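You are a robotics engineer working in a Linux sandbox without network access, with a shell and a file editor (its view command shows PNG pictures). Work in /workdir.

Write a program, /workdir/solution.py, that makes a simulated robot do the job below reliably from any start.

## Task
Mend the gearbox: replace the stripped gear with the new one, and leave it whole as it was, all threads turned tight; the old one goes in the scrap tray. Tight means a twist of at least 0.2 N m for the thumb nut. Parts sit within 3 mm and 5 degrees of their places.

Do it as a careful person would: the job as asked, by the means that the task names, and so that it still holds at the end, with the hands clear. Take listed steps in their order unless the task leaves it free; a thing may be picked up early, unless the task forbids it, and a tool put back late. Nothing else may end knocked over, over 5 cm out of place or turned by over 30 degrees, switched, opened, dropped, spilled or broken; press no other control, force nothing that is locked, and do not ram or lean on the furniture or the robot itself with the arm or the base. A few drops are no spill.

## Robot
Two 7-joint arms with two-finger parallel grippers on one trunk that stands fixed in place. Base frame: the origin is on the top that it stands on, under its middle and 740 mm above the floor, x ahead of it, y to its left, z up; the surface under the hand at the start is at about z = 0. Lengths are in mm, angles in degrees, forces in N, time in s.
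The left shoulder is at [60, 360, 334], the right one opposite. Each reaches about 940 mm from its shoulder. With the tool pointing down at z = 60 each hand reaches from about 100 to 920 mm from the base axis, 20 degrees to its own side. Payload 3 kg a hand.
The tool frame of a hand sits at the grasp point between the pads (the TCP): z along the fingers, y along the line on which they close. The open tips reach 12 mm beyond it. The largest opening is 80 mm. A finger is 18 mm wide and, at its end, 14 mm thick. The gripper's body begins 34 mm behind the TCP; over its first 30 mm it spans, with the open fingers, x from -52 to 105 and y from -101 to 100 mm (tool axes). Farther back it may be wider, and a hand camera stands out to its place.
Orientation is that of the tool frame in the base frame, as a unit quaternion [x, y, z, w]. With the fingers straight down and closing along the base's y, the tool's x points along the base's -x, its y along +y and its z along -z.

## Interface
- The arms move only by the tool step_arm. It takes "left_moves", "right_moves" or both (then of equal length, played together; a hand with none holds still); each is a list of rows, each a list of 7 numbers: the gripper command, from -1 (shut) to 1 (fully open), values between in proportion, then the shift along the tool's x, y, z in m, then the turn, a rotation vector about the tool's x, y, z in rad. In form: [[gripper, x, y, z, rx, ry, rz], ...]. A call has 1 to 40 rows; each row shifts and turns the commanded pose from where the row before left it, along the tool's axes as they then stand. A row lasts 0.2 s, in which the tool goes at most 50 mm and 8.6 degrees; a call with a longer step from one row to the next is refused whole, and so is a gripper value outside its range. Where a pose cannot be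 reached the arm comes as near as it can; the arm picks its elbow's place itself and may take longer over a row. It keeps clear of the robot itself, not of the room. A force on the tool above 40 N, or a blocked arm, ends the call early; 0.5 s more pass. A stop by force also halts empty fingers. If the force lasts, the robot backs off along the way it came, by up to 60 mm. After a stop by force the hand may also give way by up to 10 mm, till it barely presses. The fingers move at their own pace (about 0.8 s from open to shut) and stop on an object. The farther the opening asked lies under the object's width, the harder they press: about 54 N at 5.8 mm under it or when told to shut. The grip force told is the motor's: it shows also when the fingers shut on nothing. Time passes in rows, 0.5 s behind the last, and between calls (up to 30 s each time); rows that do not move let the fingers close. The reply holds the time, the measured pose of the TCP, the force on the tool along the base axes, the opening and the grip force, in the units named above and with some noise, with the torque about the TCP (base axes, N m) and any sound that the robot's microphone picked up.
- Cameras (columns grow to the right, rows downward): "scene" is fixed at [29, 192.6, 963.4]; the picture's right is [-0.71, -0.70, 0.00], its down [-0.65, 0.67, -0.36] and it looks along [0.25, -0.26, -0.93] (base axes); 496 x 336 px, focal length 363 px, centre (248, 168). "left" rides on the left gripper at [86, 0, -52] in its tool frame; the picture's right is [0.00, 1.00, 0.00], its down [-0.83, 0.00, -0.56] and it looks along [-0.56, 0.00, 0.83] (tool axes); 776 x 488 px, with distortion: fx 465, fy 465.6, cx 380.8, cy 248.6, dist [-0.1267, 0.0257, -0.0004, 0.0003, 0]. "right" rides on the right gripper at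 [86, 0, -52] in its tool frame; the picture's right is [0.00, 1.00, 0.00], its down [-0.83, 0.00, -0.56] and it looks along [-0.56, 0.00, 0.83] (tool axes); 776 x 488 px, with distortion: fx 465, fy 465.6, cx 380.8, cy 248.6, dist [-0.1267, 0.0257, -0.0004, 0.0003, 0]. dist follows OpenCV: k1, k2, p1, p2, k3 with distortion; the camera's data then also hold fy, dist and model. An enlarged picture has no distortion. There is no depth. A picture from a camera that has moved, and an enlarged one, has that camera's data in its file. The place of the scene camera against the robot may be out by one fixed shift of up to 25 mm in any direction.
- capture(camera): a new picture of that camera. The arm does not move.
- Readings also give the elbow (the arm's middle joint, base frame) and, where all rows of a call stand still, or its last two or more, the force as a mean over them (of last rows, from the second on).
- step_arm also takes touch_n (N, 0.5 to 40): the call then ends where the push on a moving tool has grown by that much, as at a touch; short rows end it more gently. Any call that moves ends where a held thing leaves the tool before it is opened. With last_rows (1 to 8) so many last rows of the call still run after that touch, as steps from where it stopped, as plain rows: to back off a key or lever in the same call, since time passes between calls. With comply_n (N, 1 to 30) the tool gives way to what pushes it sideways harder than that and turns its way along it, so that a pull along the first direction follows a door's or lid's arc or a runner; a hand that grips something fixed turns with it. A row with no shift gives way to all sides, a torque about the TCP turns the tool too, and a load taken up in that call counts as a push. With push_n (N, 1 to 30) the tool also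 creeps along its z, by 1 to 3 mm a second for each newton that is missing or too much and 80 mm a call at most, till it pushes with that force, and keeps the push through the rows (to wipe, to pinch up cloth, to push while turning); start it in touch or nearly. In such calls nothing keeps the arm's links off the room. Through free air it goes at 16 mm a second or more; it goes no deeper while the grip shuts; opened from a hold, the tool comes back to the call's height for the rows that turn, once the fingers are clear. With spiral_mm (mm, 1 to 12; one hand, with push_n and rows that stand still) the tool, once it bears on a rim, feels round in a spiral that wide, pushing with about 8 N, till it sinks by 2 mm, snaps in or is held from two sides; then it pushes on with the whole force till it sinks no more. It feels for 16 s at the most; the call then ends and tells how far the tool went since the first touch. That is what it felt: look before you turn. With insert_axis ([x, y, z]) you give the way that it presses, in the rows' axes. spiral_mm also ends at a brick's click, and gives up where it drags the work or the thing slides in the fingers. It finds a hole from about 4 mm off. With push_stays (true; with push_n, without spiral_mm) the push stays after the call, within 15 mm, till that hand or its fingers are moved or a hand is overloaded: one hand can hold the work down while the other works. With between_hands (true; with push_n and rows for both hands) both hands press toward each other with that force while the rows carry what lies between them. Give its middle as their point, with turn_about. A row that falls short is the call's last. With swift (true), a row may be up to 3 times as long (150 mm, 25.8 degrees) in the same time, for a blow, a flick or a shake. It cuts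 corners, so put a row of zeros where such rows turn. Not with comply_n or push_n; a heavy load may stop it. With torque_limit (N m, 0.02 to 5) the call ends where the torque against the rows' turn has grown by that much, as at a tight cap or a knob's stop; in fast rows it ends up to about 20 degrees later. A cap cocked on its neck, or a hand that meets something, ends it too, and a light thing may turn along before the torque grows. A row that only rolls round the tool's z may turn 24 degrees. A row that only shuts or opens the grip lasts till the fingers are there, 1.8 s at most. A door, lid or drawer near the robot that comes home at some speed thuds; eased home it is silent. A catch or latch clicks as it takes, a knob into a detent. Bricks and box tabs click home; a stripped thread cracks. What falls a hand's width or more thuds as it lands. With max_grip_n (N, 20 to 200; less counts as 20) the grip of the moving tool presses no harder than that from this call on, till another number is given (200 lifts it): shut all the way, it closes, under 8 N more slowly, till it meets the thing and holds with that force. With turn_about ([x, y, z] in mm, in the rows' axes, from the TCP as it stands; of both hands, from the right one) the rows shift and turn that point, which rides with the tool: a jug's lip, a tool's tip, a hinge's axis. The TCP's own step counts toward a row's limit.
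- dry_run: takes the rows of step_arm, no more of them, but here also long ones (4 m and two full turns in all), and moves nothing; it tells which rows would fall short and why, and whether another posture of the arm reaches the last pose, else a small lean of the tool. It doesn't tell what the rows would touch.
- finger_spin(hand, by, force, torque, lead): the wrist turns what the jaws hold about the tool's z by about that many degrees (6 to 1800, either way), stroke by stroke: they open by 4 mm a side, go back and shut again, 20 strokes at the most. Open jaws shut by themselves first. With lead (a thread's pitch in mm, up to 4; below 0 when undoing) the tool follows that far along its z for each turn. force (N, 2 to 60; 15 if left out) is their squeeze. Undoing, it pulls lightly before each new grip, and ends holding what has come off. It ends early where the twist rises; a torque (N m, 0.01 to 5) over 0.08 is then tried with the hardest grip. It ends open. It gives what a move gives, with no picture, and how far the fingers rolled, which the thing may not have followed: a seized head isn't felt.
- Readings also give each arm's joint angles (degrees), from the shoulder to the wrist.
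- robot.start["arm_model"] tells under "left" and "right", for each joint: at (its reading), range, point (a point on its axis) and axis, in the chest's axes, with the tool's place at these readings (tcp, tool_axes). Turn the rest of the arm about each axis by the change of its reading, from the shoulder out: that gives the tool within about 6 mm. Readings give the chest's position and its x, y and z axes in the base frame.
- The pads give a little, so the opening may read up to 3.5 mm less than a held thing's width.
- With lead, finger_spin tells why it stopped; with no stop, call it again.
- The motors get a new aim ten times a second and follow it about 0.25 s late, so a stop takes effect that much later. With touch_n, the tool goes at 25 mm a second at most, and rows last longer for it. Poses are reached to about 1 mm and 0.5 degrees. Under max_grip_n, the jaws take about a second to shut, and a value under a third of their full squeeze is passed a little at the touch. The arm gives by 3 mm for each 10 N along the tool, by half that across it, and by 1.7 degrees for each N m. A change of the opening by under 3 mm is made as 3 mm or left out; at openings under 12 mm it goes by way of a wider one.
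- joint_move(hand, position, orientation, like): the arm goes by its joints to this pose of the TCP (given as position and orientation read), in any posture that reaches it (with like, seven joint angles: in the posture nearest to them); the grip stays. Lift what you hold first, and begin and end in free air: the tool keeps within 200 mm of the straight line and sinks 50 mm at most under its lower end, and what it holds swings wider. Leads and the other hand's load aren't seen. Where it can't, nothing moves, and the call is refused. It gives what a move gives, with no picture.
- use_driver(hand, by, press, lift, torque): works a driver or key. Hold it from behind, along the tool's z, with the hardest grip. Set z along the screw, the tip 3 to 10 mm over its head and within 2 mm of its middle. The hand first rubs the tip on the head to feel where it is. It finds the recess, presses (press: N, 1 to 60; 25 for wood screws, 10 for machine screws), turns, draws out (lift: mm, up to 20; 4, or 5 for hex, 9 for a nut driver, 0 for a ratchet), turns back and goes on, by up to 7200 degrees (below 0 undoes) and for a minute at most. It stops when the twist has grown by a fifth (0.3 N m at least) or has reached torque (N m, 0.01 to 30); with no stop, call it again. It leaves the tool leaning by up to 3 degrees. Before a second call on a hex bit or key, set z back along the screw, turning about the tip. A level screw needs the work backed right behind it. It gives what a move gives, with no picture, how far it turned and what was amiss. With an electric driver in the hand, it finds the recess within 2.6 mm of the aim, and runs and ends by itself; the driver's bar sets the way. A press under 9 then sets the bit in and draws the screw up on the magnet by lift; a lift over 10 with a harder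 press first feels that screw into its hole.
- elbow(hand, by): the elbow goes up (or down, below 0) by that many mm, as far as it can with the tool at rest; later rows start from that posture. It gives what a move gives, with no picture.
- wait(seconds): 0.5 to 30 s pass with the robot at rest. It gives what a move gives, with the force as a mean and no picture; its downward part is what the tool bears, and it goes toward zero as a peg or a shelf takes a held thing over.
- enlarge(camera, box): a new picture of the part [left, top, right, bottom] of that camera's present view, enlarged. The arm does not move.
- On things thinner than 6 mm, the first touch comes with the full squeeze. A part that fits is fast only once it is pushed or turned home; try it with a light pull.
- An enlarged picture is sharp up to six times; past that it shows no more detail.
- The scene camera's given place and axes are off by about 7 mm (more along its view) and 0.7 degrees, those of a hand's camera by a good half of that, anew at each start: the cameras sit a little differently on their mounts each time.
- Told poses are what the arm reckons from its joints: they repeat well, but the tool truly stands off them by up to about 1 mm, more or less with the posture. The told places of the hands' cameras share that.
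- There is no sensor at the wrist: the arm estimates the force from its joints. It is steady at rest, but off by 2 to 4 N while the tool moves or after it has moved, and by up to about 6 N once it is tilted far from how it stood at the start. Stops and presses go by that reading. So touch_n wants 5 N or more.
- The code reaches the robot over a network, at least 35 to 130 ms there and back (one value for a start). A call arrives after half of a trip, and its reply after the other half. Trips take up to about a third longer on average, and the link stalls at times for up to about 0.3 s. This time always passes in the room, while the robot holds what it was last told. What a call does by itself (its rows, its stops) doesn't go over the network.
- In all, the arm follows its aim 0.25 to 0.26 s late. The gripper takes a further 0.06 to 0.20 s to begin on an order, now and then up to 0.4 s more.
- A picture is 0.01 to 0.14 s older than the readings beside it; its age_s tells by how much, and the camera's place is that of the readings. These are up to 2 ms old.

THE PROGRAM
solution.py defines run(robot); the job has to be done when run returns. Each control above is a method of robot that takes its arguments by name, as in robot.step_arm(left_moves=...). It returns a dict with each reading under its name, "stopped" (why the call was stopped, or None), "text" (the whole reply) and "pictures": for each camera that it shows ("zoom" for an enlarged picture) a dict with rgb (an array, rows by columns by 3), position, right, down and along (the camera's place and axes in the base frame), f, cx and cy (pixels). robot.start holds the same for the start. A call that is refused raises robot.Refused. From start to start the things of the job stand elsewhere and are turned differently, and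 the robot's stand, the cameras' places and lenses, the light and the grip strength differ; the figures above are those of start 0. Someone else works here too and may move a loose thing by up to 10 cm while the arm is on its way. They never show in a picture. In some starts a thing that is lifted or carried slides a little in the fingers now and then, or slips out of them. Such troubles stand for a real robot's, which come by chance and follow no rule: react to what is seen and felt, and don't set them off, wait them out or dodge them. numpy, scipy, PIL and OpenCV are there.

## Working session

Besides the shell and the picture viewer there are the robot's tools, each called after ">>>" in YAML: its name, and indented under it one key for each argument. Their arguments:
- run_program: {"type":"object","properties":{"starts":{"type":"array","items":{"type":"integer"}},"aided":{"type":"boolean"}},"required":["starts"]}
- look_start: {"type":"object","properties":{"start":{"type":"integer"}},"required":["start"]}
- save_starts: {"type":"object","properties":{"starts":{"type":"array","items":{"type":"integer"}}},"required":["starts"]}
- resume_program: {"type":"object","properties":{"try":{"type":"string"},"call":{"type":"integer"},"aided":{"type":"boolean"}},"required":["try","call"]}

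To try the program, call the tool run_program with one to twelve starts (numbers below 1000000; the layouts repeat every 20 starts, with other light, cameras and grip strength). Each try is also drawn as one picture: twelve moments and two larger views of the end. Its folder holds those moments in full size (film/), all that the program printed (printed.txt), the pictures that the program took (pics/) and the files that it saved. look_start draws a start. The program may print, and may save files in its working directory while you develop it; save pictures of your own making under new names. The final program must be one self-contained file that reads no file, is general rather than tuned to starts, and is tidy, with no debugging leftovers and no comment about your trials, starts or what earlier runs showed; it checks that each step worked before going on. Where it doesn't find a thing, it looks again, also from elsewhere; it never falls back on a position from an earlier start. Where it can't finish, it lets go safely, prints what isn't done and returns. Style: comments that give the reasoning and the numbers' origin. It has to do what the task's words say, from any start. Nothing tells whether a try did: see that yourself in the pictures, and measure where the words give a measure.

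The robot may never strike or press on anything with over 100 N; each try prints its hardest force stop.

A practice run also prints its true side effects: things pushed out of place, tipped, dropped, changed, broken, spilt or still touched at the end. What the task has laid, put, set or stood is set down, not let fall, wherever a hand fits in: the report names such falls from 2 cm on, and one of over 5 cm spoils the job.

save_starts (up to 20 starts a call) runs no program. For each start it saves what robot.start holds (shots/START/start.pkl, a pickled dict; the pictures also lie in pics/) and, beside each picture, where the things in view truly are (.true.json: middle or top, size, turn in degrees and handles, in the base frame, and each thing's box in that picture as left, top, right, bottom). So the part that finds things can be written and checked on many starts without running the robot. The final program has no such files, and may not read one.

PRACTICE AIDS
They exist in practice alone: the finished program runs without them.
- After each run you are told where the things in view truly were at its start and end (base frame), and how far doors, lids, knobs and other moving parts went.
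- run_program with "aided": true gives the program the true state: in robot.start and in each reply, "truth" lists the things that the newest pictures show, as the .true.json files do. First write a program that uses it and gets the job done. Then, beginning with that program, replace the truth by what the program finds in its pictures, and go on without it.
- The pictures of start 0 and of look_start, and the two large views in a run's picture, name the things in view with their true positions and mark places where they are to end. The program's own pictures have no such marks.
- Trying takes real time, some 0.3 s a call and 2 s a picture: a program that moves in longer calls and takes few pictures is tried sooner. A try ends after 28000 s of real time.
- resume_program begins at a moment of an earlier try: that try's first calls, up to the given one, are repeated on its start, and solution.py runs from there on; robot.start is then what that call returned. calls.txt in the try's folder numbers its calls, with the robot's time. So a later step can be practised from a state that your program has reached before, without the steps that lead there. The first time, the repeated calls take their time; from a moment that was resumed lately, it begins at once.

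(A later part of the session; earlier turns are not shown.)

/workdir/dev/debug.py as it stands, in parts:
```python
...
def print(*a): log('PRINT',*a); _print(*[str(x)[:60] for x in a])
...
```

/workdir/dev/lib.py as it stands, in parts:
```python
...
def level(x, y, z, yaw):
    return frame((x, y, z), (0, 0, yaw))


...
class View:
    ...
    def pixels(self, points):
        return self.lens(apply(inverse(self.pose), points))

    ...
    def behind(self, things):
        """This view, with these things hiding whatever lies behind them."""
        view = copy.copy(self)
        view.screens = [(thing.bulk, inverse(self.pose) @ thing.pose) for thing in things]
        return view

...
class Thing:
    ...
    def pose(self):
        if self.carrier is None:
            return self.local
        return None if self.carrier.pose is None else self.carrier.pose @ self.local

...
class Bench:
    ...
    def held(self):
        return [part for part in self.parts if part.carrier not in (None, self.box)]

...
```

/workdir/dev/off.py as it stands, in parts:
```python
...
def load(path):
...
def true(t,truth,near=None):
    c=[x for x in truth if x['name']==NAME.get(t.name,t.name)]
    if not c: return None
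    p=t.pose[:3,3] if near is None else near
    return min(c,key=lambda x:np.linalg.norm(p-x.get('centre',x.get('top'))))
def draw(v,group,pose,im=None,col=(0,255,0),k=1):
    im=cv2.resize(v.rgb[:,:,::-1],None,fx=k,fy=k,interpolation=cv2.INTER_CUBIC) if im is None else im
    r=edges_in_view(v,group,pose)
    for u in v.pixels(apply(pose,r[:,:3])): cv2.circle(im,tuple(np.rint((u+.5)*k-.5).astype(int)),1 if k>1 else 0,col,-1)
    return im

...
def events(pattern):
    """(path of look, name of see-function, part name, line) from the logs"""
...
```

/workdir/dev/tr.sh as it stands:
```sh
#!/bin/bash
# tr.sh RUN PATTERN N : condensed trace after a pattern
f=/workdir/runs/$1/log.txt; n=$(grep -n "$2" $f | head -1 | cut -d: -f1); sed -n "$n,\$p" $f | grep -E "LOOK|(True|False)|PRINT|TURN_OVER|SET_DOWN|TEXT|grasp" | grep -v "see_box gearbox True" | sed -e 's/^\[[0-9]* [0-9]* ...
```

>>> run_program:
  starts: [9,15,10,0,1,3,5,11,13,19]
  aided: true

```text
start 9: the program ran to its end; ended at 982 s after 411 calls; force stops 0; side effects: none; picture: runs/038_start9/film.png
truly, at the start (base frame, mm): gearbox base middle [322.0, -80.0, 39.0], turned -68.0 degrees; red gear middle [299.0, -22.0, 44.0], turned -68.0 degrees; new gear middle [408.0, -317.0, 23.0], turned 14.0 degrees; blue gear middle [328.0, -96.0, 49.0], turned -68.0 degrees; green gear middle [345.0, -138.0, 49.0], turned -68.0 degrees; clear cover middle [322.0, -80.0, 70.0], turned -68.0 degrees; thumb nut middle [284.0, 15.0, 72.0], turned -68.0 degrees; thumb nut middle [360.0, -175.0, 72.0], turned -68.0 degrees; stripped gear middle [316.0, -58.0, 44.0], turned -68.0 degrees; scrap top [311.0, 172.0, 4.0], turned 35.0 degrees; gearbox leaflet middle [602.0, 4.0, 133.0],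 turned -97.0 degrees; gear board middle [343.0, -319.0, 12.0], turned -71.0 degrees; scrap tray middle [311.0, 172.0, 14.0], turned 35.0 degrees
truly, at the end (base frame, mm): gearbox base middle [321.0, -78.0, 39.0], turned -69.0 degrees; red gear middle [298.0, -19.0, 44.0], turned -70.0 degrees; new gear middle [313.0, -56.0, 44.0], turned -31.0 degrees; blue gear middle [327.0, -94.0, 49.0], turned -70.0 degrees; green gear middle [343.0, -136.0, 49.0], turned -67.0 degrees; clear cover middle [321.0, -78.0, 69.0], turned -69.0 degrees; thumb nut middle [284.0, 17.0, 72.0], turned 126.0 degrees; thumb nut middle [358.0, -173.0, 72.0], turned 135.0 degrees; stripped gear middle [307.0, 176.0, 19.0], turned 0.0 degrees; scrap top [311.0, 173.0, 4.0], turned 35.0 degrees
the stripped gear slipped out of the fingers
the cover slipped out of the fingers
The gearbox is mended, and the stripped gear lies in the scr

start 15: the program ran to its end; ended at 887 s after 388 calls; force stops 0; side effects: none; picture: runs/038_start15/film.png
truly, at the start (base frame, mm): gearbox base middle [284.0, -121.0, 39.0], turned -47.0 degrees; red gear middle [241.0, -75.0, 44.0], turned -47.0 degrees; new gear middle [359.0, -319.0, 24.0], turned 137.0 degrees; blue gear middle [296.0, -134.0, 49.0], turned -47.0 degrees; green gear middle [327.0, -167.0, 49.0], turned -47.0 degrees; clear cover middle [284.0, -121.0, 70.0], turned -47.0 degrees; thumb nut middle [215.0, -47.0, 72.0], turned -47.0 degrees; thumb nut middle [354.0, -196.0, 72.0], turned -47.0 degrees; stripped gear middle [271.0, -102.0, 44.0], turned -47.0 degrees; scrap top [369.0, 141.0, 4.0], turned 130.0 degrees; gear board middle [403.0, -337.0, 12.0], turned -114.0 degrees; gearbox leaflet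 middle [609.0, -39.0, 133.0], turned -86.0 degrees; scrap tray middle [369.0, 141.0, 14.0], turned 130.0 degrees
truly, at the end (base frame, mm): gearbox base middle [282.0, -121.0, 39.0], turned -47.0 degrees; red gear middle [239.0, -75.0, 44.0], turned -47.0 degrees; new gear middle [266.0, -104.0, 44.0], turned 133.0 degrees; blue gear middle [293.0, -133.0, 49.0], turned -63.0 degrees; green gear middle [324.0, -166.0, 49.0], turned -47.0 degrees; clear cover middle [282.0, -121.0, 69.0], turned -47.0 degrees; thumb nut middle [212.0, -46.0, 72.0], turned -176.0 degrees; thumb nut middle [351.0, -195.0, 72.0], turned -160.0 degrees; stripped gear middle [364.0, 143.0, 19.0], turned 0.0 degrees; scrap top [369.0, 141.0, 4.0], turned 130.0 degrees
the cover slipped out of the fingers
the stripped gear slipped out of the fingers
The gearbox is mended, and the stripped gear lies in the scr

start 10: the program ran to its end; ended at 1053 s after 451 calls; force stops 0; side effects: none; picture: runs/038_start10/film.png
truly, at the start (base frame, mm): gearbox base middle [303.0, 50.0, 39.0], turned -96.0 degrees; new gear middle [263.0, -149.0, 24.0], turned -116.0 degrees; blue gear middle [301.0, 33.0, 49.0], turned -96.0 degrees; green gear middle [296.0, -12.0, 49.0], turned -96.0 degrees; clear cover middle [303.0, 50.0, 70.0], turned -96.0 degrees; thumb nut middle [314.0, 151.0, 72.0], turned -96.0 degrees; thumb nut middle [292.0, -52.0, 72.0], turned -96.0 degrees; gearbox leaflet middle [579.0, 44.0, 133.0], turned -88.0 degrees; scrap tray middle [283.0, 355.0, 14.0], turned -98.0 degrees
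truly, at the end (base frame, mm): gearbox base middle [303.0, 51.0, 39.0], turned -95.0 degrees; red gear middle [309.0, 113.0, 44.0], turned -94.0 degrees; new gear middle [306.0, 73.0, 44.0], turned -59.0 degrees; blue gear middle [302.0, 34.0, 49.0], turned 36.0 degrees; green gear middle [298.0, -11.0, 49.0], turned -95.0 degrees; clear cover middle [303.0, 51.0, 69.0], turned -95.0 degrees; thumb nut middle [312.0, 152.0, 72.0], turned 169.0 degrees; thumb nut middle [295.0, -51.0, 72.0], turned 102.0 degrees
the thumb nut slipped out of the fingers
the blue gear slipped out of the fingers
the new gear slipped out of the fingers
the new gear was not in its place
the cover stopped 3 mm over its place
The gearbox is mended, and the stripped gear lies in the scr

start 0: the program ran to its end; ended at 1035 s after 455 calls; force stops 0; side effects: none; picture: runs/038_start0/film.png
truly, at the start (base frame, mm): gearbox base middle [291.0, 16.0, 39.0], turned -97.0 degrees; red gear middle [298.0, 79.0, 44.0], turned -97.0 degrees; new gear middle [248.0, -216.0, 24.0], turned 51.0 degrees; blue gear middle [289.0, -1.0, 49.0], turned -97.0 degrees; green gear middle [284.0, -45.0, 49.0], turned -97.0 degrees; clear cover middle [291.0, 16.0, 70.0], turned -97.0 degrees; thumb nut middle [303.0, 118.0, 72.0], turned -97.0 degrees; thumb nut middle [279.0, -85.0, 72.0], turned -97.0 degrees; stripped gear middle [297.0, 39.0, 44.0], turned -97.0 degrees; scrap top [287.0, 300.0, 4.0], turned -101.0 degrees; gearbox leaflet middle [543.0, 17.0, 133.0], turned -89.0 degrees; scrap tray middle [287.0, 300.0, 14.0], turned -101.0 degrees; gear board middle [285.0, -222.0, 12.0], turned -55.0 degrees
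truly, at the end (base frame, mm): gearbox base middle [291.0, 17.0, 39.0], turned -96.0 degrees; red gear middle [298.0, 80.0, 44.0], turned -96.0 degrees; new gear middle [294.0, 40.0, 44.0], turned 48.0 degrees; blue gear middle [289.0, 1.0, 49.0], turned 117.0 degrees; green gear middle [284.0, -44.0, 49.0], turned -96.0 degrees; clear cover middle [291.0, 17.0, 69.0], turned -96.0 degrees; thumb nut middle [302.0, 119.0, 72.0], turned -152.0 degrees; thumb nut middle [280.0, -84.0, 72.0], turned 84.0 degrees; stripped gear middle [289.0, 302.0, 19.0], turned -114.0 degrees; scrap top [287.0, 300.0, 4.0], turned -101.0 degrees
the stripped gear slipped out of the fingers
the fingers met something on their way down
the new gear slipped out of the fingers
the blue gear slipped out of the fingers
the fingers missed the cover
the cover has moved
The gearbox is mended, and the stripped gear lies in the scr

start 1: the program ran to its end; ended at 868 s after 271 calls; force stops 3, the hardest at 40 N; side effects: none; picture: runs/038_start1/film.png
truly, at the start (base frame, mm): gearbox base middle [285.0, 112.0, 39.0], turned -119.0 degrees; red gear middle [315.0, 167.0, 44.0], turned -119.0 degrees; new gear middle [301.0, -129.0, 24.0], turned 167.0 degrees; blue gear middle [276.0, 97.0, 49.0], turned -119.0 degrees; green gear middle [255.0, 57.0, 49.0], turned -119.0 degrees; clear cover middle [285.0, 112.0, 70.0], turned -119.0 degrees; thumb nut middle [334.0, 201.0, 72.0], turned -119.0 degrees; thumb nut middle [235.0, 22.0, 72.0], turned -119.0 degrees; stripped gear middle [298.0, 130.0, 44.0], turned -119.0 degrees; scrap top [284.0, 372.0, 4.0], turned -90.0 degrees; gearbox leaflet middle [544.0, 120.0, 133.0], turned -91.0 degrees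; scrap tray middle [284.0, 372.0, 14.0], turned -90.0 degrees; gear board middle [318.0, -80.0, 12.0], turned -90.0 degrees
truly, at the end (base frame, mm): gearbox base middle [285.0, 111.0, 39.0], turned -119.0 degrees; red gear middle [315.0, 166.0, 44.0], turned -118.0 degrees; new gear middle [301.0, -129.0, 24.0], turned 167.0 degrees; blue gear middle [490.0, -322.0, 10.0], turned 172.0 degrees; green gear middle [255.0, 57.0, 49.0], turned -118.0 degrees; clear cover middle [462.0, -224.0, 10.0], turned 165.0 degrees; thumb nut middle [154.0, 196.0, 7.0], turned -172.0 degrees; thumb nut middle [434.0, -154.0, 7.0], turned 157.0 degrees; stripped gear middle [261.0, 245.0, 17.0], turned -126.0 degrees; scrap top [284.0, 372.0, 4.0], turned -90.0 degrees
the stripped gear slipped out of the fingers
the stripped gear is nowhere to be seen
the stripped gear is nowhere to be seen
the stripped gear is nowhere to be seen
stopped in row 2 (left hand): the force on the tool passed i
stopped in row 2 (right hand): the force on the tool passed 
the fingers met something on their way down
the stripped gear is nowhere to be seen
the fingers met something on their way down
stopped in row 2 (left hand): the force on the tool passed i
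the fingers met something on their way down
the fingers met something on their way down
Not done: scrapping the stripped gear, and all that comes af

start 3: the program ran to its end; ended at 1004 s after 420 calls; force stops 0; side effects: none; picture: runs/038_start3/film.png
truly, at the start (base frame, mm): gearbox base middle [316.0, 31.0, 39.0], turned -75.0 degrees; red gear middle [300.0, 92.0, 44.0], turned -75.0 degrees; new gear middle [278.0, -172.0, 24.0], turned -58.0 degrees; blue gear middle [321.0, 15.0, 49.0], turned -75.0 degrees; green gear middle [332.0, -28.0, 49.0], turned -75.0 degrees; clear cover middle [316.0, 31.0, 70.0], turned -75.0 degrees; thumb nut middle [290.0, 130.0, 72.0], turned -75.0 degrees; stripped gear middle [313.0, 54.0, 44.0], turned -75.0 degrees; scrap top [297.0, 280.0, 4.0], turned -69.0 degrees; gearbox leaflet middle [519.0, -40.0, 133.0], turned -89.0 degrees; scrap tray middle [297.0, 280.0, 14.0], turned -69.0 degrees; gear board middle [226.0, -182.0, 12.0], turned -103.0 degrees
truly, at the end (base frame, mm): gearbox base middle [316.0, 33.0, 39.0], turned -75.0 degrees; red gear middle [299.0, 94.0, 44.0], turned -78.0 degrees; new gear middle [310.0, 55.0, 44.0], turned -107.0 degrees; blue gear middle [320.0, 17.0, 49.0], turned -110.0 degrees; green gear middle [332.0, -27.0, 49.0], turned -72.0 degrees; clear cover middle [316.0, 34.0, 69.0], turned -74.0 degrees; thumb nut middle [289.0, 132.0, 72.0], turned -131.0 degrees; thumb nut middle [343.0, -65.0, 72.0], turned 94.0 degrees; stripped gear middle [296.0, 286.0, 19.0], turned 15.0 degrees; scrap top [297.0, 280.0, 4.0], turned -69.0 degrees
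the new gear slipped out of the fingers
the new gear has moved
the new gear was not in its place
the blue gear slipped out of the fingers
The gearbox is mended, and the stripped gear lies in the scr

start 5: the program ran to its end; ended at 982 s after 429 calls; force stops 0; side effects: none; picture: runs/038_start5/film.png
truly, at the start (base frame, mm): gearbox base middle [300.0, -17.0, 39.0], turned -90.0 degrees; red gear middle [300.0, 46.0, 44.0], turned -90.0 degrees; new gear middle [304.0, -328.0, 24.0], turned -122.0 degrees; blue gear middle [300.0, -34.0, 49.0], turned -90.0 degrees; green gear middle [299.0, -79.0, 49.0], turned -90.0 degrees; clear cover middle [300.0, -17.0, 70.0], turned -90.0 degrees; thumb nut middle [300.0, 85.0, 72.0], turned -90.0 degrees; thumb nut middle [299.0, -119.0, 72.0], turned -90.0 degrees; stripped gear middle [303.0, 6.0, 44.0], turned -90.0 degrees; scrap top [303.0, 205.0, 4.0], turned -72.0 degrees; gearbox leaflet middle [590.0, -7.0, 133.0], turned -84.0 degrees; gear board middle [353.0, -316.0, 12.0], turned -126.0 degrees; scrap tray middle [303.0, 205.0, 14.0], turned -72.0 degrees
truly, at the end (base frame, mm): gearbox base middle [299.0, -16.0, 39.0], turned -90.0 degrees; red gear middle [299.0, 47.0, 44.0], turned -92.0 degrees; new gear middle [299.0, 7.0, 44.0], turned 56.0 degrees; blue gear middle [299.0, -33.0, 49.0], turned -93.0 degrees; green gear middle [299.0, -78.0, 49.0], turned -83.0 degrees; clear cover middle [299.0, -16.0, 69.0], turned -90.0 degrees; thumb nut middle [299.0, 86.0, 72.0], turned -32.0 degrees; thumb nut middle [299.0, -118.0, 72.0], turned -153.0 degrees; stripped gear middle [305.0, 207.0, 19.0], turned -135.0 degrees; scrap top [303.0, 205.0, 4.0], turned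 -72.0 degrees
the new gear slipped out of the fingers
the blue gear slipped out of the fingers
The gearbox is mended, and the stripped gear lies in the scr

start 11: the program ran to its end; ended at 1062 s after 458 calls; force stops 0; side effects: none; picture: runs/038_start11/film.png
truly, at the start (base frame, mm): gearbox base middle [244.0, 33.0, 39.0], turned -107.0 degrees; red gear middle [262.0, 94.0, 44.0], turned -107.0 degrees; new gear middle [370.0, -212.0, 22.0], turned -46.0 degrees; blue gear middle [239.0, 17.0, 49.0], turned -107.0 degrees; green gear middle [226.0, -26.0, 49.0], turned -107.0 degrees; clear cover middle [244.0, 33.0, 70.0], turned -107.0 degrees; thumb nut middle [273.0, 131.0, 72.0], turned -107.0 degrees; thumb nut middle [214.0, -64.0, 72.0], turned -107.0 degrees; stripped gear middle [253.0, 55.0, 44.0], turned -107.0 degrees; scrap top [291.0, 296.0, 4.0], turned -101.0 degrees; gearbox leaflet middle [585.0, 11.0, 133.0], turned -84.0 degrees; scrap tray middle [291.0, 296.0, 14.0], turned -101.0 degrees
truly, at the end (base frame, mm): gearbox base middle [244.0, 34.0, 39.0], turned -107.0 degrees; red gear middle [262.0, 94.0, 44.0], turned -112.0 degrees; new gear middle [251.0, 56.0, 44.0], turned -174.0 degrees; blue gear middle [239.0, 18.0, 49.0], turned -109.0 degrees; green gear middle [227.0, -25.0, 49.0], turned -103.0 degrees; clear cover middle [244.0, 34.0, 69.0], turned -107.0 degrees; thumb nut middle [273.0, 132.0, 72.0], turned -146.0 degrees; thumb nut middle [215.0, -64.0, 72.0], turned 146.0 degrees; stripped gear middle [296.0, 295.0, 19.0], turned -153.0 degrees; scrap top [291.0, 297.0, 4.0], turned -101.0 degrees
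the thumb nut slipped out of the fingers
the thumb nut has moved
the stripped gear slipped out of the fingers
the stripped gear was not in its place
the stripped gear was not in its place
The gearbox is mended, and the stripped gear lies in the scr

start 13: the program ran to its end; ended at 867 s after 401 calls; force stops 0; side effects: none; picture: runs/038_start13/film.png
truly, at the start (base frame, mm): gearbox base middle [410.0, 38.0, 39.0], turned -99.0 degrees; red gear middle [420.0, 101.0, 44.0], turned -99.0 degrees; new gear middle [306.0, -244.0, 24.0], turned 21.0 degrees; blue gear middle [407.0, 22.0, 49.0], turned -99.0 degrees; green gear middle [400.0, -23.0, 49.0], turned -99.0 degrees; clear cover middle [410.0, 38.0, 70.0], turned -99.0 degrees; thumb nut middle [426.0, 139.0, 72.0], turned -99.0 degrees; thumb nut middle [394.0, -62.0, 72.0], turned -99.0 degrees; stripped gear middle [416.0, 61.0, 44.0], turned -99.0 degrees; scrap top [291.0, 282.0, 4.0], turned -114.0 degrees; gearbox leaflet middle [610.0, -35.0, 133.0], turned -85.0 degrees; gear board middle [348.0, -223.0, 12.0], turned -109.0 degrees; scrap tray middle [291.0, 282.0, 14.0], turned -114.0 degrees
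truly, at the end (base frame, mm): gearbox base middle [409.0, 37.0, 39.0], turned -99.0 degrees; red gear middle [419.0, 100.0, 44.0], turned -107.0 degrees; new gear middle [413.0, 60.0, 44.0], turned 123.0 degrees; blue gear middle [407.0, 21.0, 49.0], turned -85.0 degrees; green gear middle [399.0, -24.0, 49.0], turned -95.0 degrees; clear cover middle [409.0, 38.0, 69.0], turned -99.0 degrees; thumb nut middle [425.0, 138.0, 72.0], turned -43.0 degrees; thumb nut middle [393.0, -63.0, 72.0], turned 136.0 degrees; stripped gear middle [290.0, 282.0, 19.0], turned -59.0 degrees; scrap top [291.0, 282.0, 4.0], turned -114.0 degrees
the blue gear slipped out of the fingers
the scrap tray was not in its place
the thumb nut slipped out of the fingers
The gearbox is mended, and the stripped gear lies in the scr

start 19: the program ran to its end; ended at 1071 s after 476 calls; force stops 0; side effects: none; picture: runs/038_start19/film.png
truly, at the start (base frame, mm): gearbox base middle [332.0, -37.0, 39.0], turned -86.0 degrees; red gear middle [327.0, 26.0, 44.0], turned -86.0 degrees; new gear middle [295.0, -286.0, 24.0], turned 36.0 degrees; blue gear middle [333.0, -54.0, 49.0], turned -86.0 degrees; green gear middle [337.0, -99.0, 49.0], turned -86.0 degrees; clear cover middle [332.0, -37.0, 70.0], turned -86.0 degrees; thumb nut middle [324.0, 65.0, 72.0], turned -86.0 degrees; thumb nut middle [340.0, -139.0, 72.0], turned -86.0 degrees; stripped gear middle [333.0, -14.0, 44.0], turned -86.0 degrees; scrap top [242.0, 238.0, 4.0], turned -112.0 degrees; gearbox leaflet middle [534.0, -80.0, 133.0], turned -97.0 degrees
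truly, at the end (base frame, mm): gearbox base middle [332.0, -37.0, 39.0], turned -85.0 degrees; red gear middle [327.0, 26.0, 44.0], turned -85.0 degrees; new gear middle [331.0, -14.0, 44.0], turned -14.0 degrees; blue gear middle [334.0, -54.0, 49.0], turned -85.0 degrees; green gear middle [337.0, -98.0, 49.0], turned -85.0 degrees; clear cover middle [333.0, -37.0, 69.0], turned -85.0 degrees; thumb nut middle [324.0, 65.0, 72.0], turned -94.0 degrees; thumb nut middle [341.0, -139.0, 72.0], turned 88.0 degrees; stripped gear middle [241.0, 238.0, 19.0], turned -60.0 degrees; scrap top [242.0, 238.0, 4.0], turned -112.0 degrees
the thumb nut slipped out of the fingers
the cover has moved
the cover slipped out of the fingers
the scrap tray was not in its place
the scrap tray is nowhere to be seen
the scrap tray is nowhere to be seen
the scrap tray is nowhere to be seen
The gearbox is mended, and the stripped gear lies in the scr
```

```bash
cd /workdir/runs && grep -h "see_tray" 037_*/log.txt 038_*/log.txt | cut -c1-140 | sed -e 's/^\[[0-9]* [0-9]*s\]//' ; cd ../dev; ./tr.sh 038_start19 "SCRAP" 30 110 | cut -c1-260 | grep -n -i "tray" | head -20; ./tr.sh 038_start1 "DROP str" 26 120 | cut -c1-330
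```

```text
   see_tray scrap tray True at [322. 335.   1.] err [ 0.2  2.3 -3.2] yaw 89.9 tilt 0.1/None   0.1s [0.58]
   see_tray scrap tray True at [298. 245.  -3.] err [ 2.   2.9 -6.9] yaw 89.5 tilt 0.7/None   0.1s [0.57]
   see_tray scrap tray True at [272. 290.  -0.] err [-0.9  1.5 -4. ] yaw 89.9 tilt 0.1/None   0.1s [0.83]
   see_tray scrap tray True at [342. 296.  -1.] err [-0.9  0.7 -4.8] yaw 89.7 tilt 0.4/None   0.1s [0.61]
   see_tray scrap tray True at [291. 171.   0.] err [-0.9  5.7 -3.5] yaw 89.9 tilt 0.9/None   0.1s [0.68]
   see_tray scrap tray True at [295. 195.  -4.] err [-1.1  2.2 -8.4] yaw 90.0 tilt 0.1/None   0.1s [0.81]
   see_tray scrap tray False at [348. 282.  -2.] err [ 1.6  2.6 -5.7] yaw 89.2 tilt 1.0/None   0.1s [0.44]
   see_tray scrap tray True at [341. 278.   0.] err [-4.6 -0.7 -3.8] yaw 89.2 tilt 0.2/None   0.1s [0.67]
   see_tray scrap tray True at [309. 171.  -2.] err [-2. -1. -6.] yaw -0.3 tilt 0.6/None   0.1s [0.74]
   see_tray scrap tray True at [286. 304.  -5.] err [-1.3  4.  -9.2] yaw 89.6 tilt 0.7/None   0.1s [0.83]
   see_tray scrap tray True at [276. 356.  -3.] err [-7.1  0.6 -7.3] yaw 89.1 tilt 1.4/None   0.1s [0.53]
   see_tray scrap tray True at [294. 298.  -4.] err [ 3.2  0.6 -7.9] yaw 89.7 tilt 0.8/None   0.1s [0.75]
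   see_tray scrap tray False at [294. 284.  -2.] err [ 3.2  2.4 -6. ] yaw 89.5 tilt 1.0/None   0.1s [0.48]
   see_tray scrap tray True at [287. 280.  -2.] err [-3.9 -2.3 -6.4] yaw 89.3 tilt 1.4/None   0.1s [0.71]
   see_tray scrap tray True at [366. 140.  -2.] err [-3.5 -1.2 -6.3] yaw -89.8 tilt 0.2/None   0.1s [0.77]
   see_tray scrap tray False at [239. 243.  -3.] err [-3.3  4.6 -7.1] yaw 89.9 tilt 0.9/None   0.1s [0.36]
   see_tray scrap tray True at [238. 237.  -3.] err [-3.9 -1.3 -6.7] yaw 90.0 tilt 0.3/None   0.1s [0.79]
   see_tray scrap tray True at [296. 282.   3.] err [-0.6  1.9 -1. ] yaw 88.9 tilt 1.0/None   0.1s [0.56]
   see_tray scrap tray True at [303. 208.   2.] err [ 0.3  2.7 -2.1] yaw 89.4 tilt 0.9/None   0.1s [0.63]
   see_tray scrap tray True at [309. 172.   0.] err [-2.4 -1.2 -3.9] yaw -0.0 tilt 0.5/None   0.1s [0.59]
4:LOOK 44 see_held stripped gear True at [239. 243. 61.] err [-2.8 2. 1.2] yaw 0.1 tilt 0.2/0 [ -0.2 0.3 -32.7 see_tray scrap tray False at [239. 243. -3.] err [-3.3 4.6 -7.1] yaw 89.9 tilt 0.9/None 0.1s [0.36] 
5:LOOK 45 find scrap tray True at [239. 243. -3.] err [-3.1 5.1 -6.7] yaw 90.0 tilt 0.8/None 0.5s [0.74] PRINT the scrap tray was not in its place 
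6:LOOK 46 see_held stripped gear True at [240. 244. 107.] err [-2.3 -1.6 1.5] yaw 0.1 tilt 0.2/0 [ -0.1 0.2 -32.7 see_tray scrap tray True at [238. 237. -3.] err [-3.9 -1.3 -6.7] yaw 90.0 tilt 0.3/None 0.1s [0.79] SET_DOWN stripped gear 
28:LOOK 68 find scrap tray False at [238. 237. -3.] err [-3.9 -1.3 -6.7] yaw 90.0 tilt 0.3/None 0.4s [0.49] 
29:LOOK 69 find scrap tray False at [238. 237. -3.] err [-3.9 -1.3 -6.7] yaw 90.0 tilt 0.3/None 0.3s [0.0] 
30:LOOK 70 find scrap tray False at [238. 237. -3.] err [-3.9 -1.3 -6.7] yaw 90.0 tilt 0.3/None 0.3s [0.0] 
 PRINT DROP stripped gear [287. 253. 111.] PRINT the stripped gear slipped out of the fingers 
LOOK 29 find stripped gear False 9.1s [0.33,0.31,0.3,0.3,0.32,0.33,0.37,0.29,0.3,0.3,0.35,0.37,0.35,0.36,0.33,0.31,0.24,0. 
LOOK 30 find stripped gear False 9.4s [0.28,0.27,0.29,0.25,0.23,0.27,0.29,0.3,0.28,0.34,0.38,0.31,0.32,0.27,0.28,0.28,0.22 
LOOK 31 find stripped gear False 7.5s [0.63,0.25,0.27,0.22,0.25,0.24,0.24,0.22,0.25,0.32,0.63,0.27,0.28,0.18,0.21,0.48,0.2 
LOOK 32 find stripped gear False 9.4s [0.2,0.17,0.18,0.2,0.22,0.19,0.21,0.22,0.29,0.29,0.33,0.19,0.23,0.24,0.2,0.37,0.2,0. 
LOOK 33 find stripped gear False 9.9s [0.44,0.24,0.23,0.31,0.27,0.26,0.27,0.26,0.27,0.29,0.44,0.25,0.33,0.21,0.2,0.37,0.23 PRINT the stripped gear is nowhere to be seen 
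LOOK 34 find stripped gear False 11.4s [0.3,0.26,0.28,0.25,0.27,0.28,0.28,0.23,0.26,0.31,0.28,0.26,0.28,0.19,0.2,0.3,0.24, 
LOOK 35 find stripped gear False 12.0s [0.38,0.26,0.25,0.3,0.31,0.31,0.33,0.29,0.31,0.36,0.38,0.34,0.35,0.28,0.26,0.29,0.2 
LOOK 36 find stripped gear False 10.5s [0.4,0.25,0.24,0.24,0.26,0.22,0.21,0.22,0.21,0.32,0.4,0.28,0.27,0.22,0.22,0.39,0.25 
LOOK 37 find stripped gear False 11.8s [0.26,0.17,0.16,0.19,0.2,0.17,0.2,0.2,0.28,0.33,0.26,0.24,0.25,0.23,0.23,0.45,0.23, 
LOOK 38 find stripped gear False 10.7s [0.39,0.24,0.24,0.26,0.26,0.25,0.33,0.3,0.33,0.29,0.3,0.37,0.39,0.3,0.35,0.34,0.27, PRINT the stripped gear is nowhere to be seen 
LOOK 39 find stripped gear False 9.9s [0.36,0.28,0.29,0.25,0.3,0.22,0.27,0.31,0.31,0.35,0.36,0.3,0.28,0.29,0.26,0.33,0.25, 
LOOK 40 find stripped gear False 8.1s [0.52,0.27,0.29,0.32,0.31,0.27,0.29,0.25,0.26,0.36,0.52,0.27,0.3,0.2,0.22,0.5,0.23,0 
LOOK 41 find stripped gear False 9.4s [0.32,0.16,0.17,0.17,0.16,0.21,0.22,0.23,0.27,0.31,0.32,0.19,0.17,0.21,0.21,0.35,0.2 
LOOK 42 find stripped gear False 9.7s [0.39,0.2,0.26,0.24,0.26,0.24,0.23,0.26,0.27,0.33,0.33,0.29,0.3,0.18,0.2,0.4,0.24,0. 
LOOK 43 find stripped gear False 9.3s [0.35,0.25,0.25,0.27,0.28,0.3,0.38,0.26,0.34,0.32,0.43,0.37,0.35,0.3,0.25,0.31,0.24, PRINT the stripped gear is nowhere to be seen 
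LOOK 44 find stripped gear True at [262. 243. 18.] err [ 0.7 -2.3 1. ] yaw -1.7 tilt 119.1/119 8.9s [0.4,0.23,0.24,0.29,0 grasp l -32 [273. 235. 30.] yaw -49 tilt 33 askew 150 w 55 body -1.0 tips 3.7 grasp r -54 [271. 235. 28.] yaw -34 tilt 31 askew 150 w 55 body -2.0 tips 4.6 grasp l -32 [273. 235. 30.] yaw -49 tilt 33 askew 15
LOOK 45 see_loose stripped gear True at [263. 244. 16.] err [ 1.6 -0.7 -1.2] yaw 0.7 tilt 119.2/119 2.4s [0.74,0.19,0.2,0. grasp l -33 [273. 238. 25.] yaw -42 tilt 31 askew 150 w 55 body -2.0 tips 4.6 
LOOK 46 see_loose stripped gear True at [262. 244. 16.] err [ 1.4 -0.9 -1.1] yaw 0.8 tilt 119.1/119 2.4s [0.73,0.17,0.2,0. grasp l -33 [272. 237. 26.] yaw -42 tilt 31 askew 150 w 55 body -2.0 tips 4.6 PRINT stopped in row 2 (left hand): the force on the tool passed its limit at 40 N (the readings are from after the sto grasp l -
LOOK 47 see_loose stripped gear True at [262. 244. 15.] err [ 0.5 -1.1 -1.6] yaw 0.5 tilt 119.2/119 2.5s [0.71,0.15,0.17,0 grasp r -45 [273. 236. 28.] yaw -34 tilt 31 askew 150 w 55 body -1.0 tips 4.6 PRINT stopped in row 2 (right hand): the force on the tool passed its limit at 40 N (the readings are from after the st grasp l -
LOOK 48 see_loose stripped gear True at [262. 244. 16.] err [ 1.5 -0.8 -1. ] yaw 0.8 tilt 119.1/119 2.6s [0.77,0.17,0.18,0 grasp l -21 [273. 237. 26.] yaw -42 tilt 31 askew 150 w 55 body -2.0 tips 4.6 PRINT the fingers met something on their way down 
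LOOK 49 find stripped gear False at [262. 244. 16.] err [ 1.5 -0.8 -1. ] yaw 0.8 tilt 119.1/119 7.9s [0.38,0.26,0.25,0.25, 
LOOK 50 find stripped gear False at [262. 244. 16.] err [ 1.5 -0.8 -1. ] yaw 0.8 tilt 119.1/119 8.4s [0.31,0.17,0.15,0.2,0 
LOOK 51 find stripped gear False at [262. 244. 16.] err [ 1.5 -0.8 -1. ] yaw 0.8 tilt 119.1/119 7.8s [0.29,0.21,0.25,0.24, 
LOOK 52 find stripped gear False at [262. 244. 16.] err [ 1.5 -0.8 -1. ] yaw 0.8 tilt 119.1/119 8.4s [0.26,0.3,0.32,0.3,0. 
LOOK 53 find stripped gear False at [262. 244. 16.] err [ 1.5 -0.8 -1. ] yaw 0.8 tilt 119.1/119 9.0s [0.32,0.29,0.28,0.29, PRINT the stripped gear is nowhere to be seen grasp l -17 [272. 237. 26.] yaw -34 tilt 31 askew 150 w 55 body -2.0 tips 4.6 grasp r -37 [272. 237. 26.] yaw -34 tilt 31 askew 150 w 55 body -2.0 tips 4.6 grasp
```

```bash
cd /workdir/dev && cat > t63.py <<'EOF'
from off import *
ims=[]
for p,t in (('038_start19/v044','tray'),('038_start19/v068','tray'),('038_start1/v029',None),('038_start1/v045',None)):
    b,v,arm,tr=load('/workdir/runs/'+p)
    im=v.rgb[:,:,::-1].copy()
    if t:
        x=true(b.tray,tr); print(x); pose=level(*x['top'][:2],0,x['yaw'])
        im=draw(v.behind(b.held()),b.tray.group,pose,im,k=1)
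    ims.append(im)
cv2.imwrite('v.png',np.vstack([np.hstack(ims[:2]),np.hstack(ims[2:])]))
EOF
python t63.py; n=$(grep -n "LOOK 68" ../runs/038_start19/log.txt | cut -d: -f1); sed -n "$((n-3)),\$p" ../runs/038_start19/log.txt | grep -E "find|PRINT|see_" | cut -c1-130
```

```text
{'name': 'scrap', 'top': [242.0, 238.0, 4.0], 'size': [124.0, 124.0], 'yaw': -112.0}
{'name': 'scrap', 'top': [242.0, 238.0, 4.0], 'size': [124.0, 124.0], 'yaw': -112.0}
[435 1008s]   find scrap tray False at [238. 237.  -3.] err [-3.9 -1.3 -6.7] yaw 90.0 tilt 0.3/None   0.4s [0.49]
[437 1010s]   find scrap tray False at [238. 237.  -3.] err [-3.9 -1.3 -6.7] yaw 90.0 tilt 0.3/None   0.3s [0.0]
[439 1013s]   find scrap tray False at [238. 237.  -3.] err [-3.9 -1.3 -6.7] yaw 90.0 tilt 0.3/None   0.3s [0.0]
[441 1017s]   find scrap tray False at [238. 237.  -3.] err [-3.9 -1.3 -6.7] yaw 90.0 tilt 0.3/None   0.4s [0.48]
[443 1020s]   find scrap tray False at [238. 237.  -3.] err [-3.9 -1.3 -6.7] yaw 90.0 tilt 0.3/None   0.3s [0.33]
[443 1020s] PRINT the scrap tray is nowhere to be seen
[445 1022s]   find scrap tray False at [238. 237.  -3.] err [-3.9 -1.3 -6.7] yaw 90.0 tilt 0.3/None   0.4s [0.23]
[447 1024s]   find scrap tray False at [238. 237.  -3.] err [-3.9 -1.3 -6.7] yaw 90.0 tilt 0.3/None   0.3s [0.0]
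[449 1027s]   find scrap tray False at [238. 237.  -3.] err [-3.9 -1.3 -6.7] yaw 90.0 tilt 0.3/None   0.3s [0.0]
[451 1031s]   find scrap tray False at [238. 237.  -3.] err [-3.9 -1.3 -6.7] yaw 90.0 tilt 0.3/None   0.3s [0.42]
[453 1034s]   find scrap tray False at [238. 237.  -3.] err [-3.9 -1.3 -6.7] yaw 90.0 tilt 0.3/None   0.3s [0.21]
[453 1034s] PRINT the scrap tray is nowhere to be seen
[455 1036s]   find scrap tray False at [238. 237.  -3.] err [-3.9 -1.3 -6.7] yaw 90.0 tilt 0.3/None   0.4s [0.41]
[457 1038s]   find scrap tray False at [238. 237.  -3.] err [-3.9 -1.3 -6.7] yaw 90.0 tilt 0.3/None   0.3s [0.29]
[459 1041s]   find scrap tray False at [238. 237.  -3.] err [-3.9 -1.3 -6.7] yaw 90.0 tilt 0.3/None   0.3s [0.0]
[461 1045s]   find scrap tray False at [238. 237.  -3.] err [-3.9 -1.3 -6.7] yaw 90.0 tilt 0.3/None   0.4s [0.49]
[463 1048s]   find scrap tray False at [238. 237.  -3.] err [-3.9 -1.3 -6.7] yaw 90.0 tilt 0.3/None   0.3s [0.21]
[463 1048s] PRINT the scrap tray is nowhere to be seen
[465 1050s]   find scrap tray False at [238. 237.  -3.] err [-3.9 -1.3 -6.7] yaw 90.0 tilt 0.3/None   0.4s [0.31]
[467 1053s]   find scrap tray False at [238. 237.  -3.] err [-3.9 -1.3 -6.7] yaw 90.0 tilt 0.3/None   0.3s [0.0]
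[469 1057s]   find scrap tray True at [241. 240.  -2.] err [-1.1  2.2 -5.7] yaw 90.2 tilt 0.5/None   0.4s [0.61]
[470 1057s]   see_loose stripped gear True at [239. 236.  20.] err [-2.4 -1.6  1.3] yaw 0.0 tilt 0.0/0   2.7s [0.73,0.73,0.73,0.5,
[472 1063s]   see_box gearbox True at [332. -37.  38.] err [ 0.4  0.4 -1.2] yaw -0.4 tilt 0.6/0   0.6s [0.69,red0.62,new0.76,blu0.
[472 1063s]   see_fitted red gear True at [328.  26.  43.] err [ 0.5 -0.3 -1.1] yaw -0.6 tilt 0.6/0 h 0.0  0.0s [0.63]
[472 1063s]   see_fitted new gear True at [331. -14.  43.] err [-0.3 -0.2 -0.9] yaw 0.3 tilt 0.6/0 h 0.0  0.1s [0.76]
[472 1063s]   see_fitted blue gear True at [334. -54.  48.] err [-0.1 -0.  -0.6] yaw -7.8 tilt 0.6/0 h 0.0  0.0s [0.62]
[472 1063s]   see_fitted green gear True at [337. -99.  49.] err [ 0.5 -0.9 -0.3] yaw -0.0 tilt 0.6/0 h 0.0  0.0s [0.65]
[472 1063s]   see_fitted cover True at [333. -36.  69.] err [-0.4  0.6 -0.2] yaw -0.4 tilt 0.6/0 h 0.0  0.0s [0.66]
[472 1063s]   see_fitted thumb nut True at [325.  65.  71.] err [ 0.6  0.3 -1.4] yaw -0.0 tilt 0.6/0 h 0.0  0.0s [0.8]
[472 1063s]   see_fitted thumb nut True at [ 341. -138.   72.] err [-0.2  0.9 -0.1] yaw -0.0 tilt 0.6/0 h 0.0  0.0s [0.88]
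[472 1063s] PRINT The gearbox is mended, and the stripped gear lies in the scrap tray.
```

View /workdir/dev/v.png

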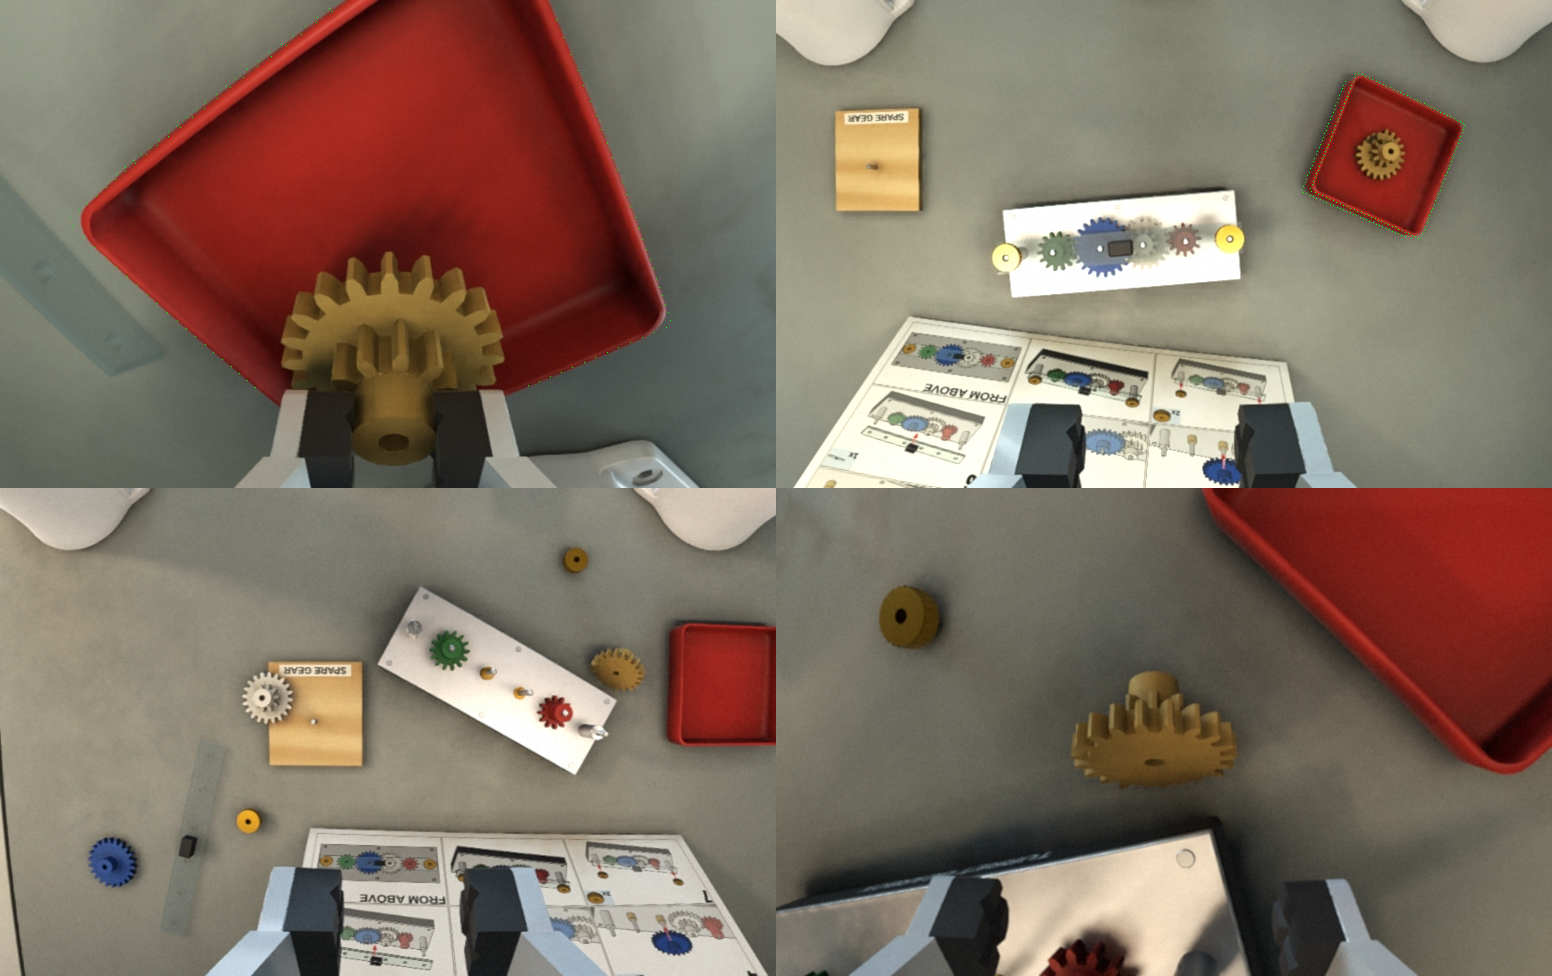

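```bash
cd /workdir/dev && cat > t64.py <<'EOF'
from off import *
ims=[]
ev=[e for p in ('037_*','038_*') for e in events(p) if e[1]=='find' and e[2]=='scrap tray']
import random; random.seed(2); random.shuffle(ev)
for e in ev:
    b,v,arm,tr=load(e[0])
    x=[t for t in tr if t['name']=='scrap']
    if not x or not arm.calibrated: continue
    x=x[0]; pose=level(*x['top'][:2],0,x['yaw'])
    c=v.pixels(pose[:3,3]+[0,0,14])
    if not (110<c[0]<666 and 110<c[1]<378): continue
    k=3; im=draw(v,b.tray.group,pose,k=k); c=(c*k).astype(int)
    im=cv2.resize(im[c[1]-330:c[1]+330,c[0]-330:c[0]+330],(510,510),interpolation=cv2.INTER_AREA); ims.append(im)
    if len(ims)==6: break
cv2.imwrite('v.png',np.vstack([np.hstack(ims[:3]),np.hstack(ims[3:])]))
print([t for t in tr if 'scrap' in t['name']])
EOF
python t64.py
```

```text
[{'name': 'scrap', 'top': [273.0, 289.0, 4.0], 'size': [124.0, 124.0], 'yaw': -62.0}]
```

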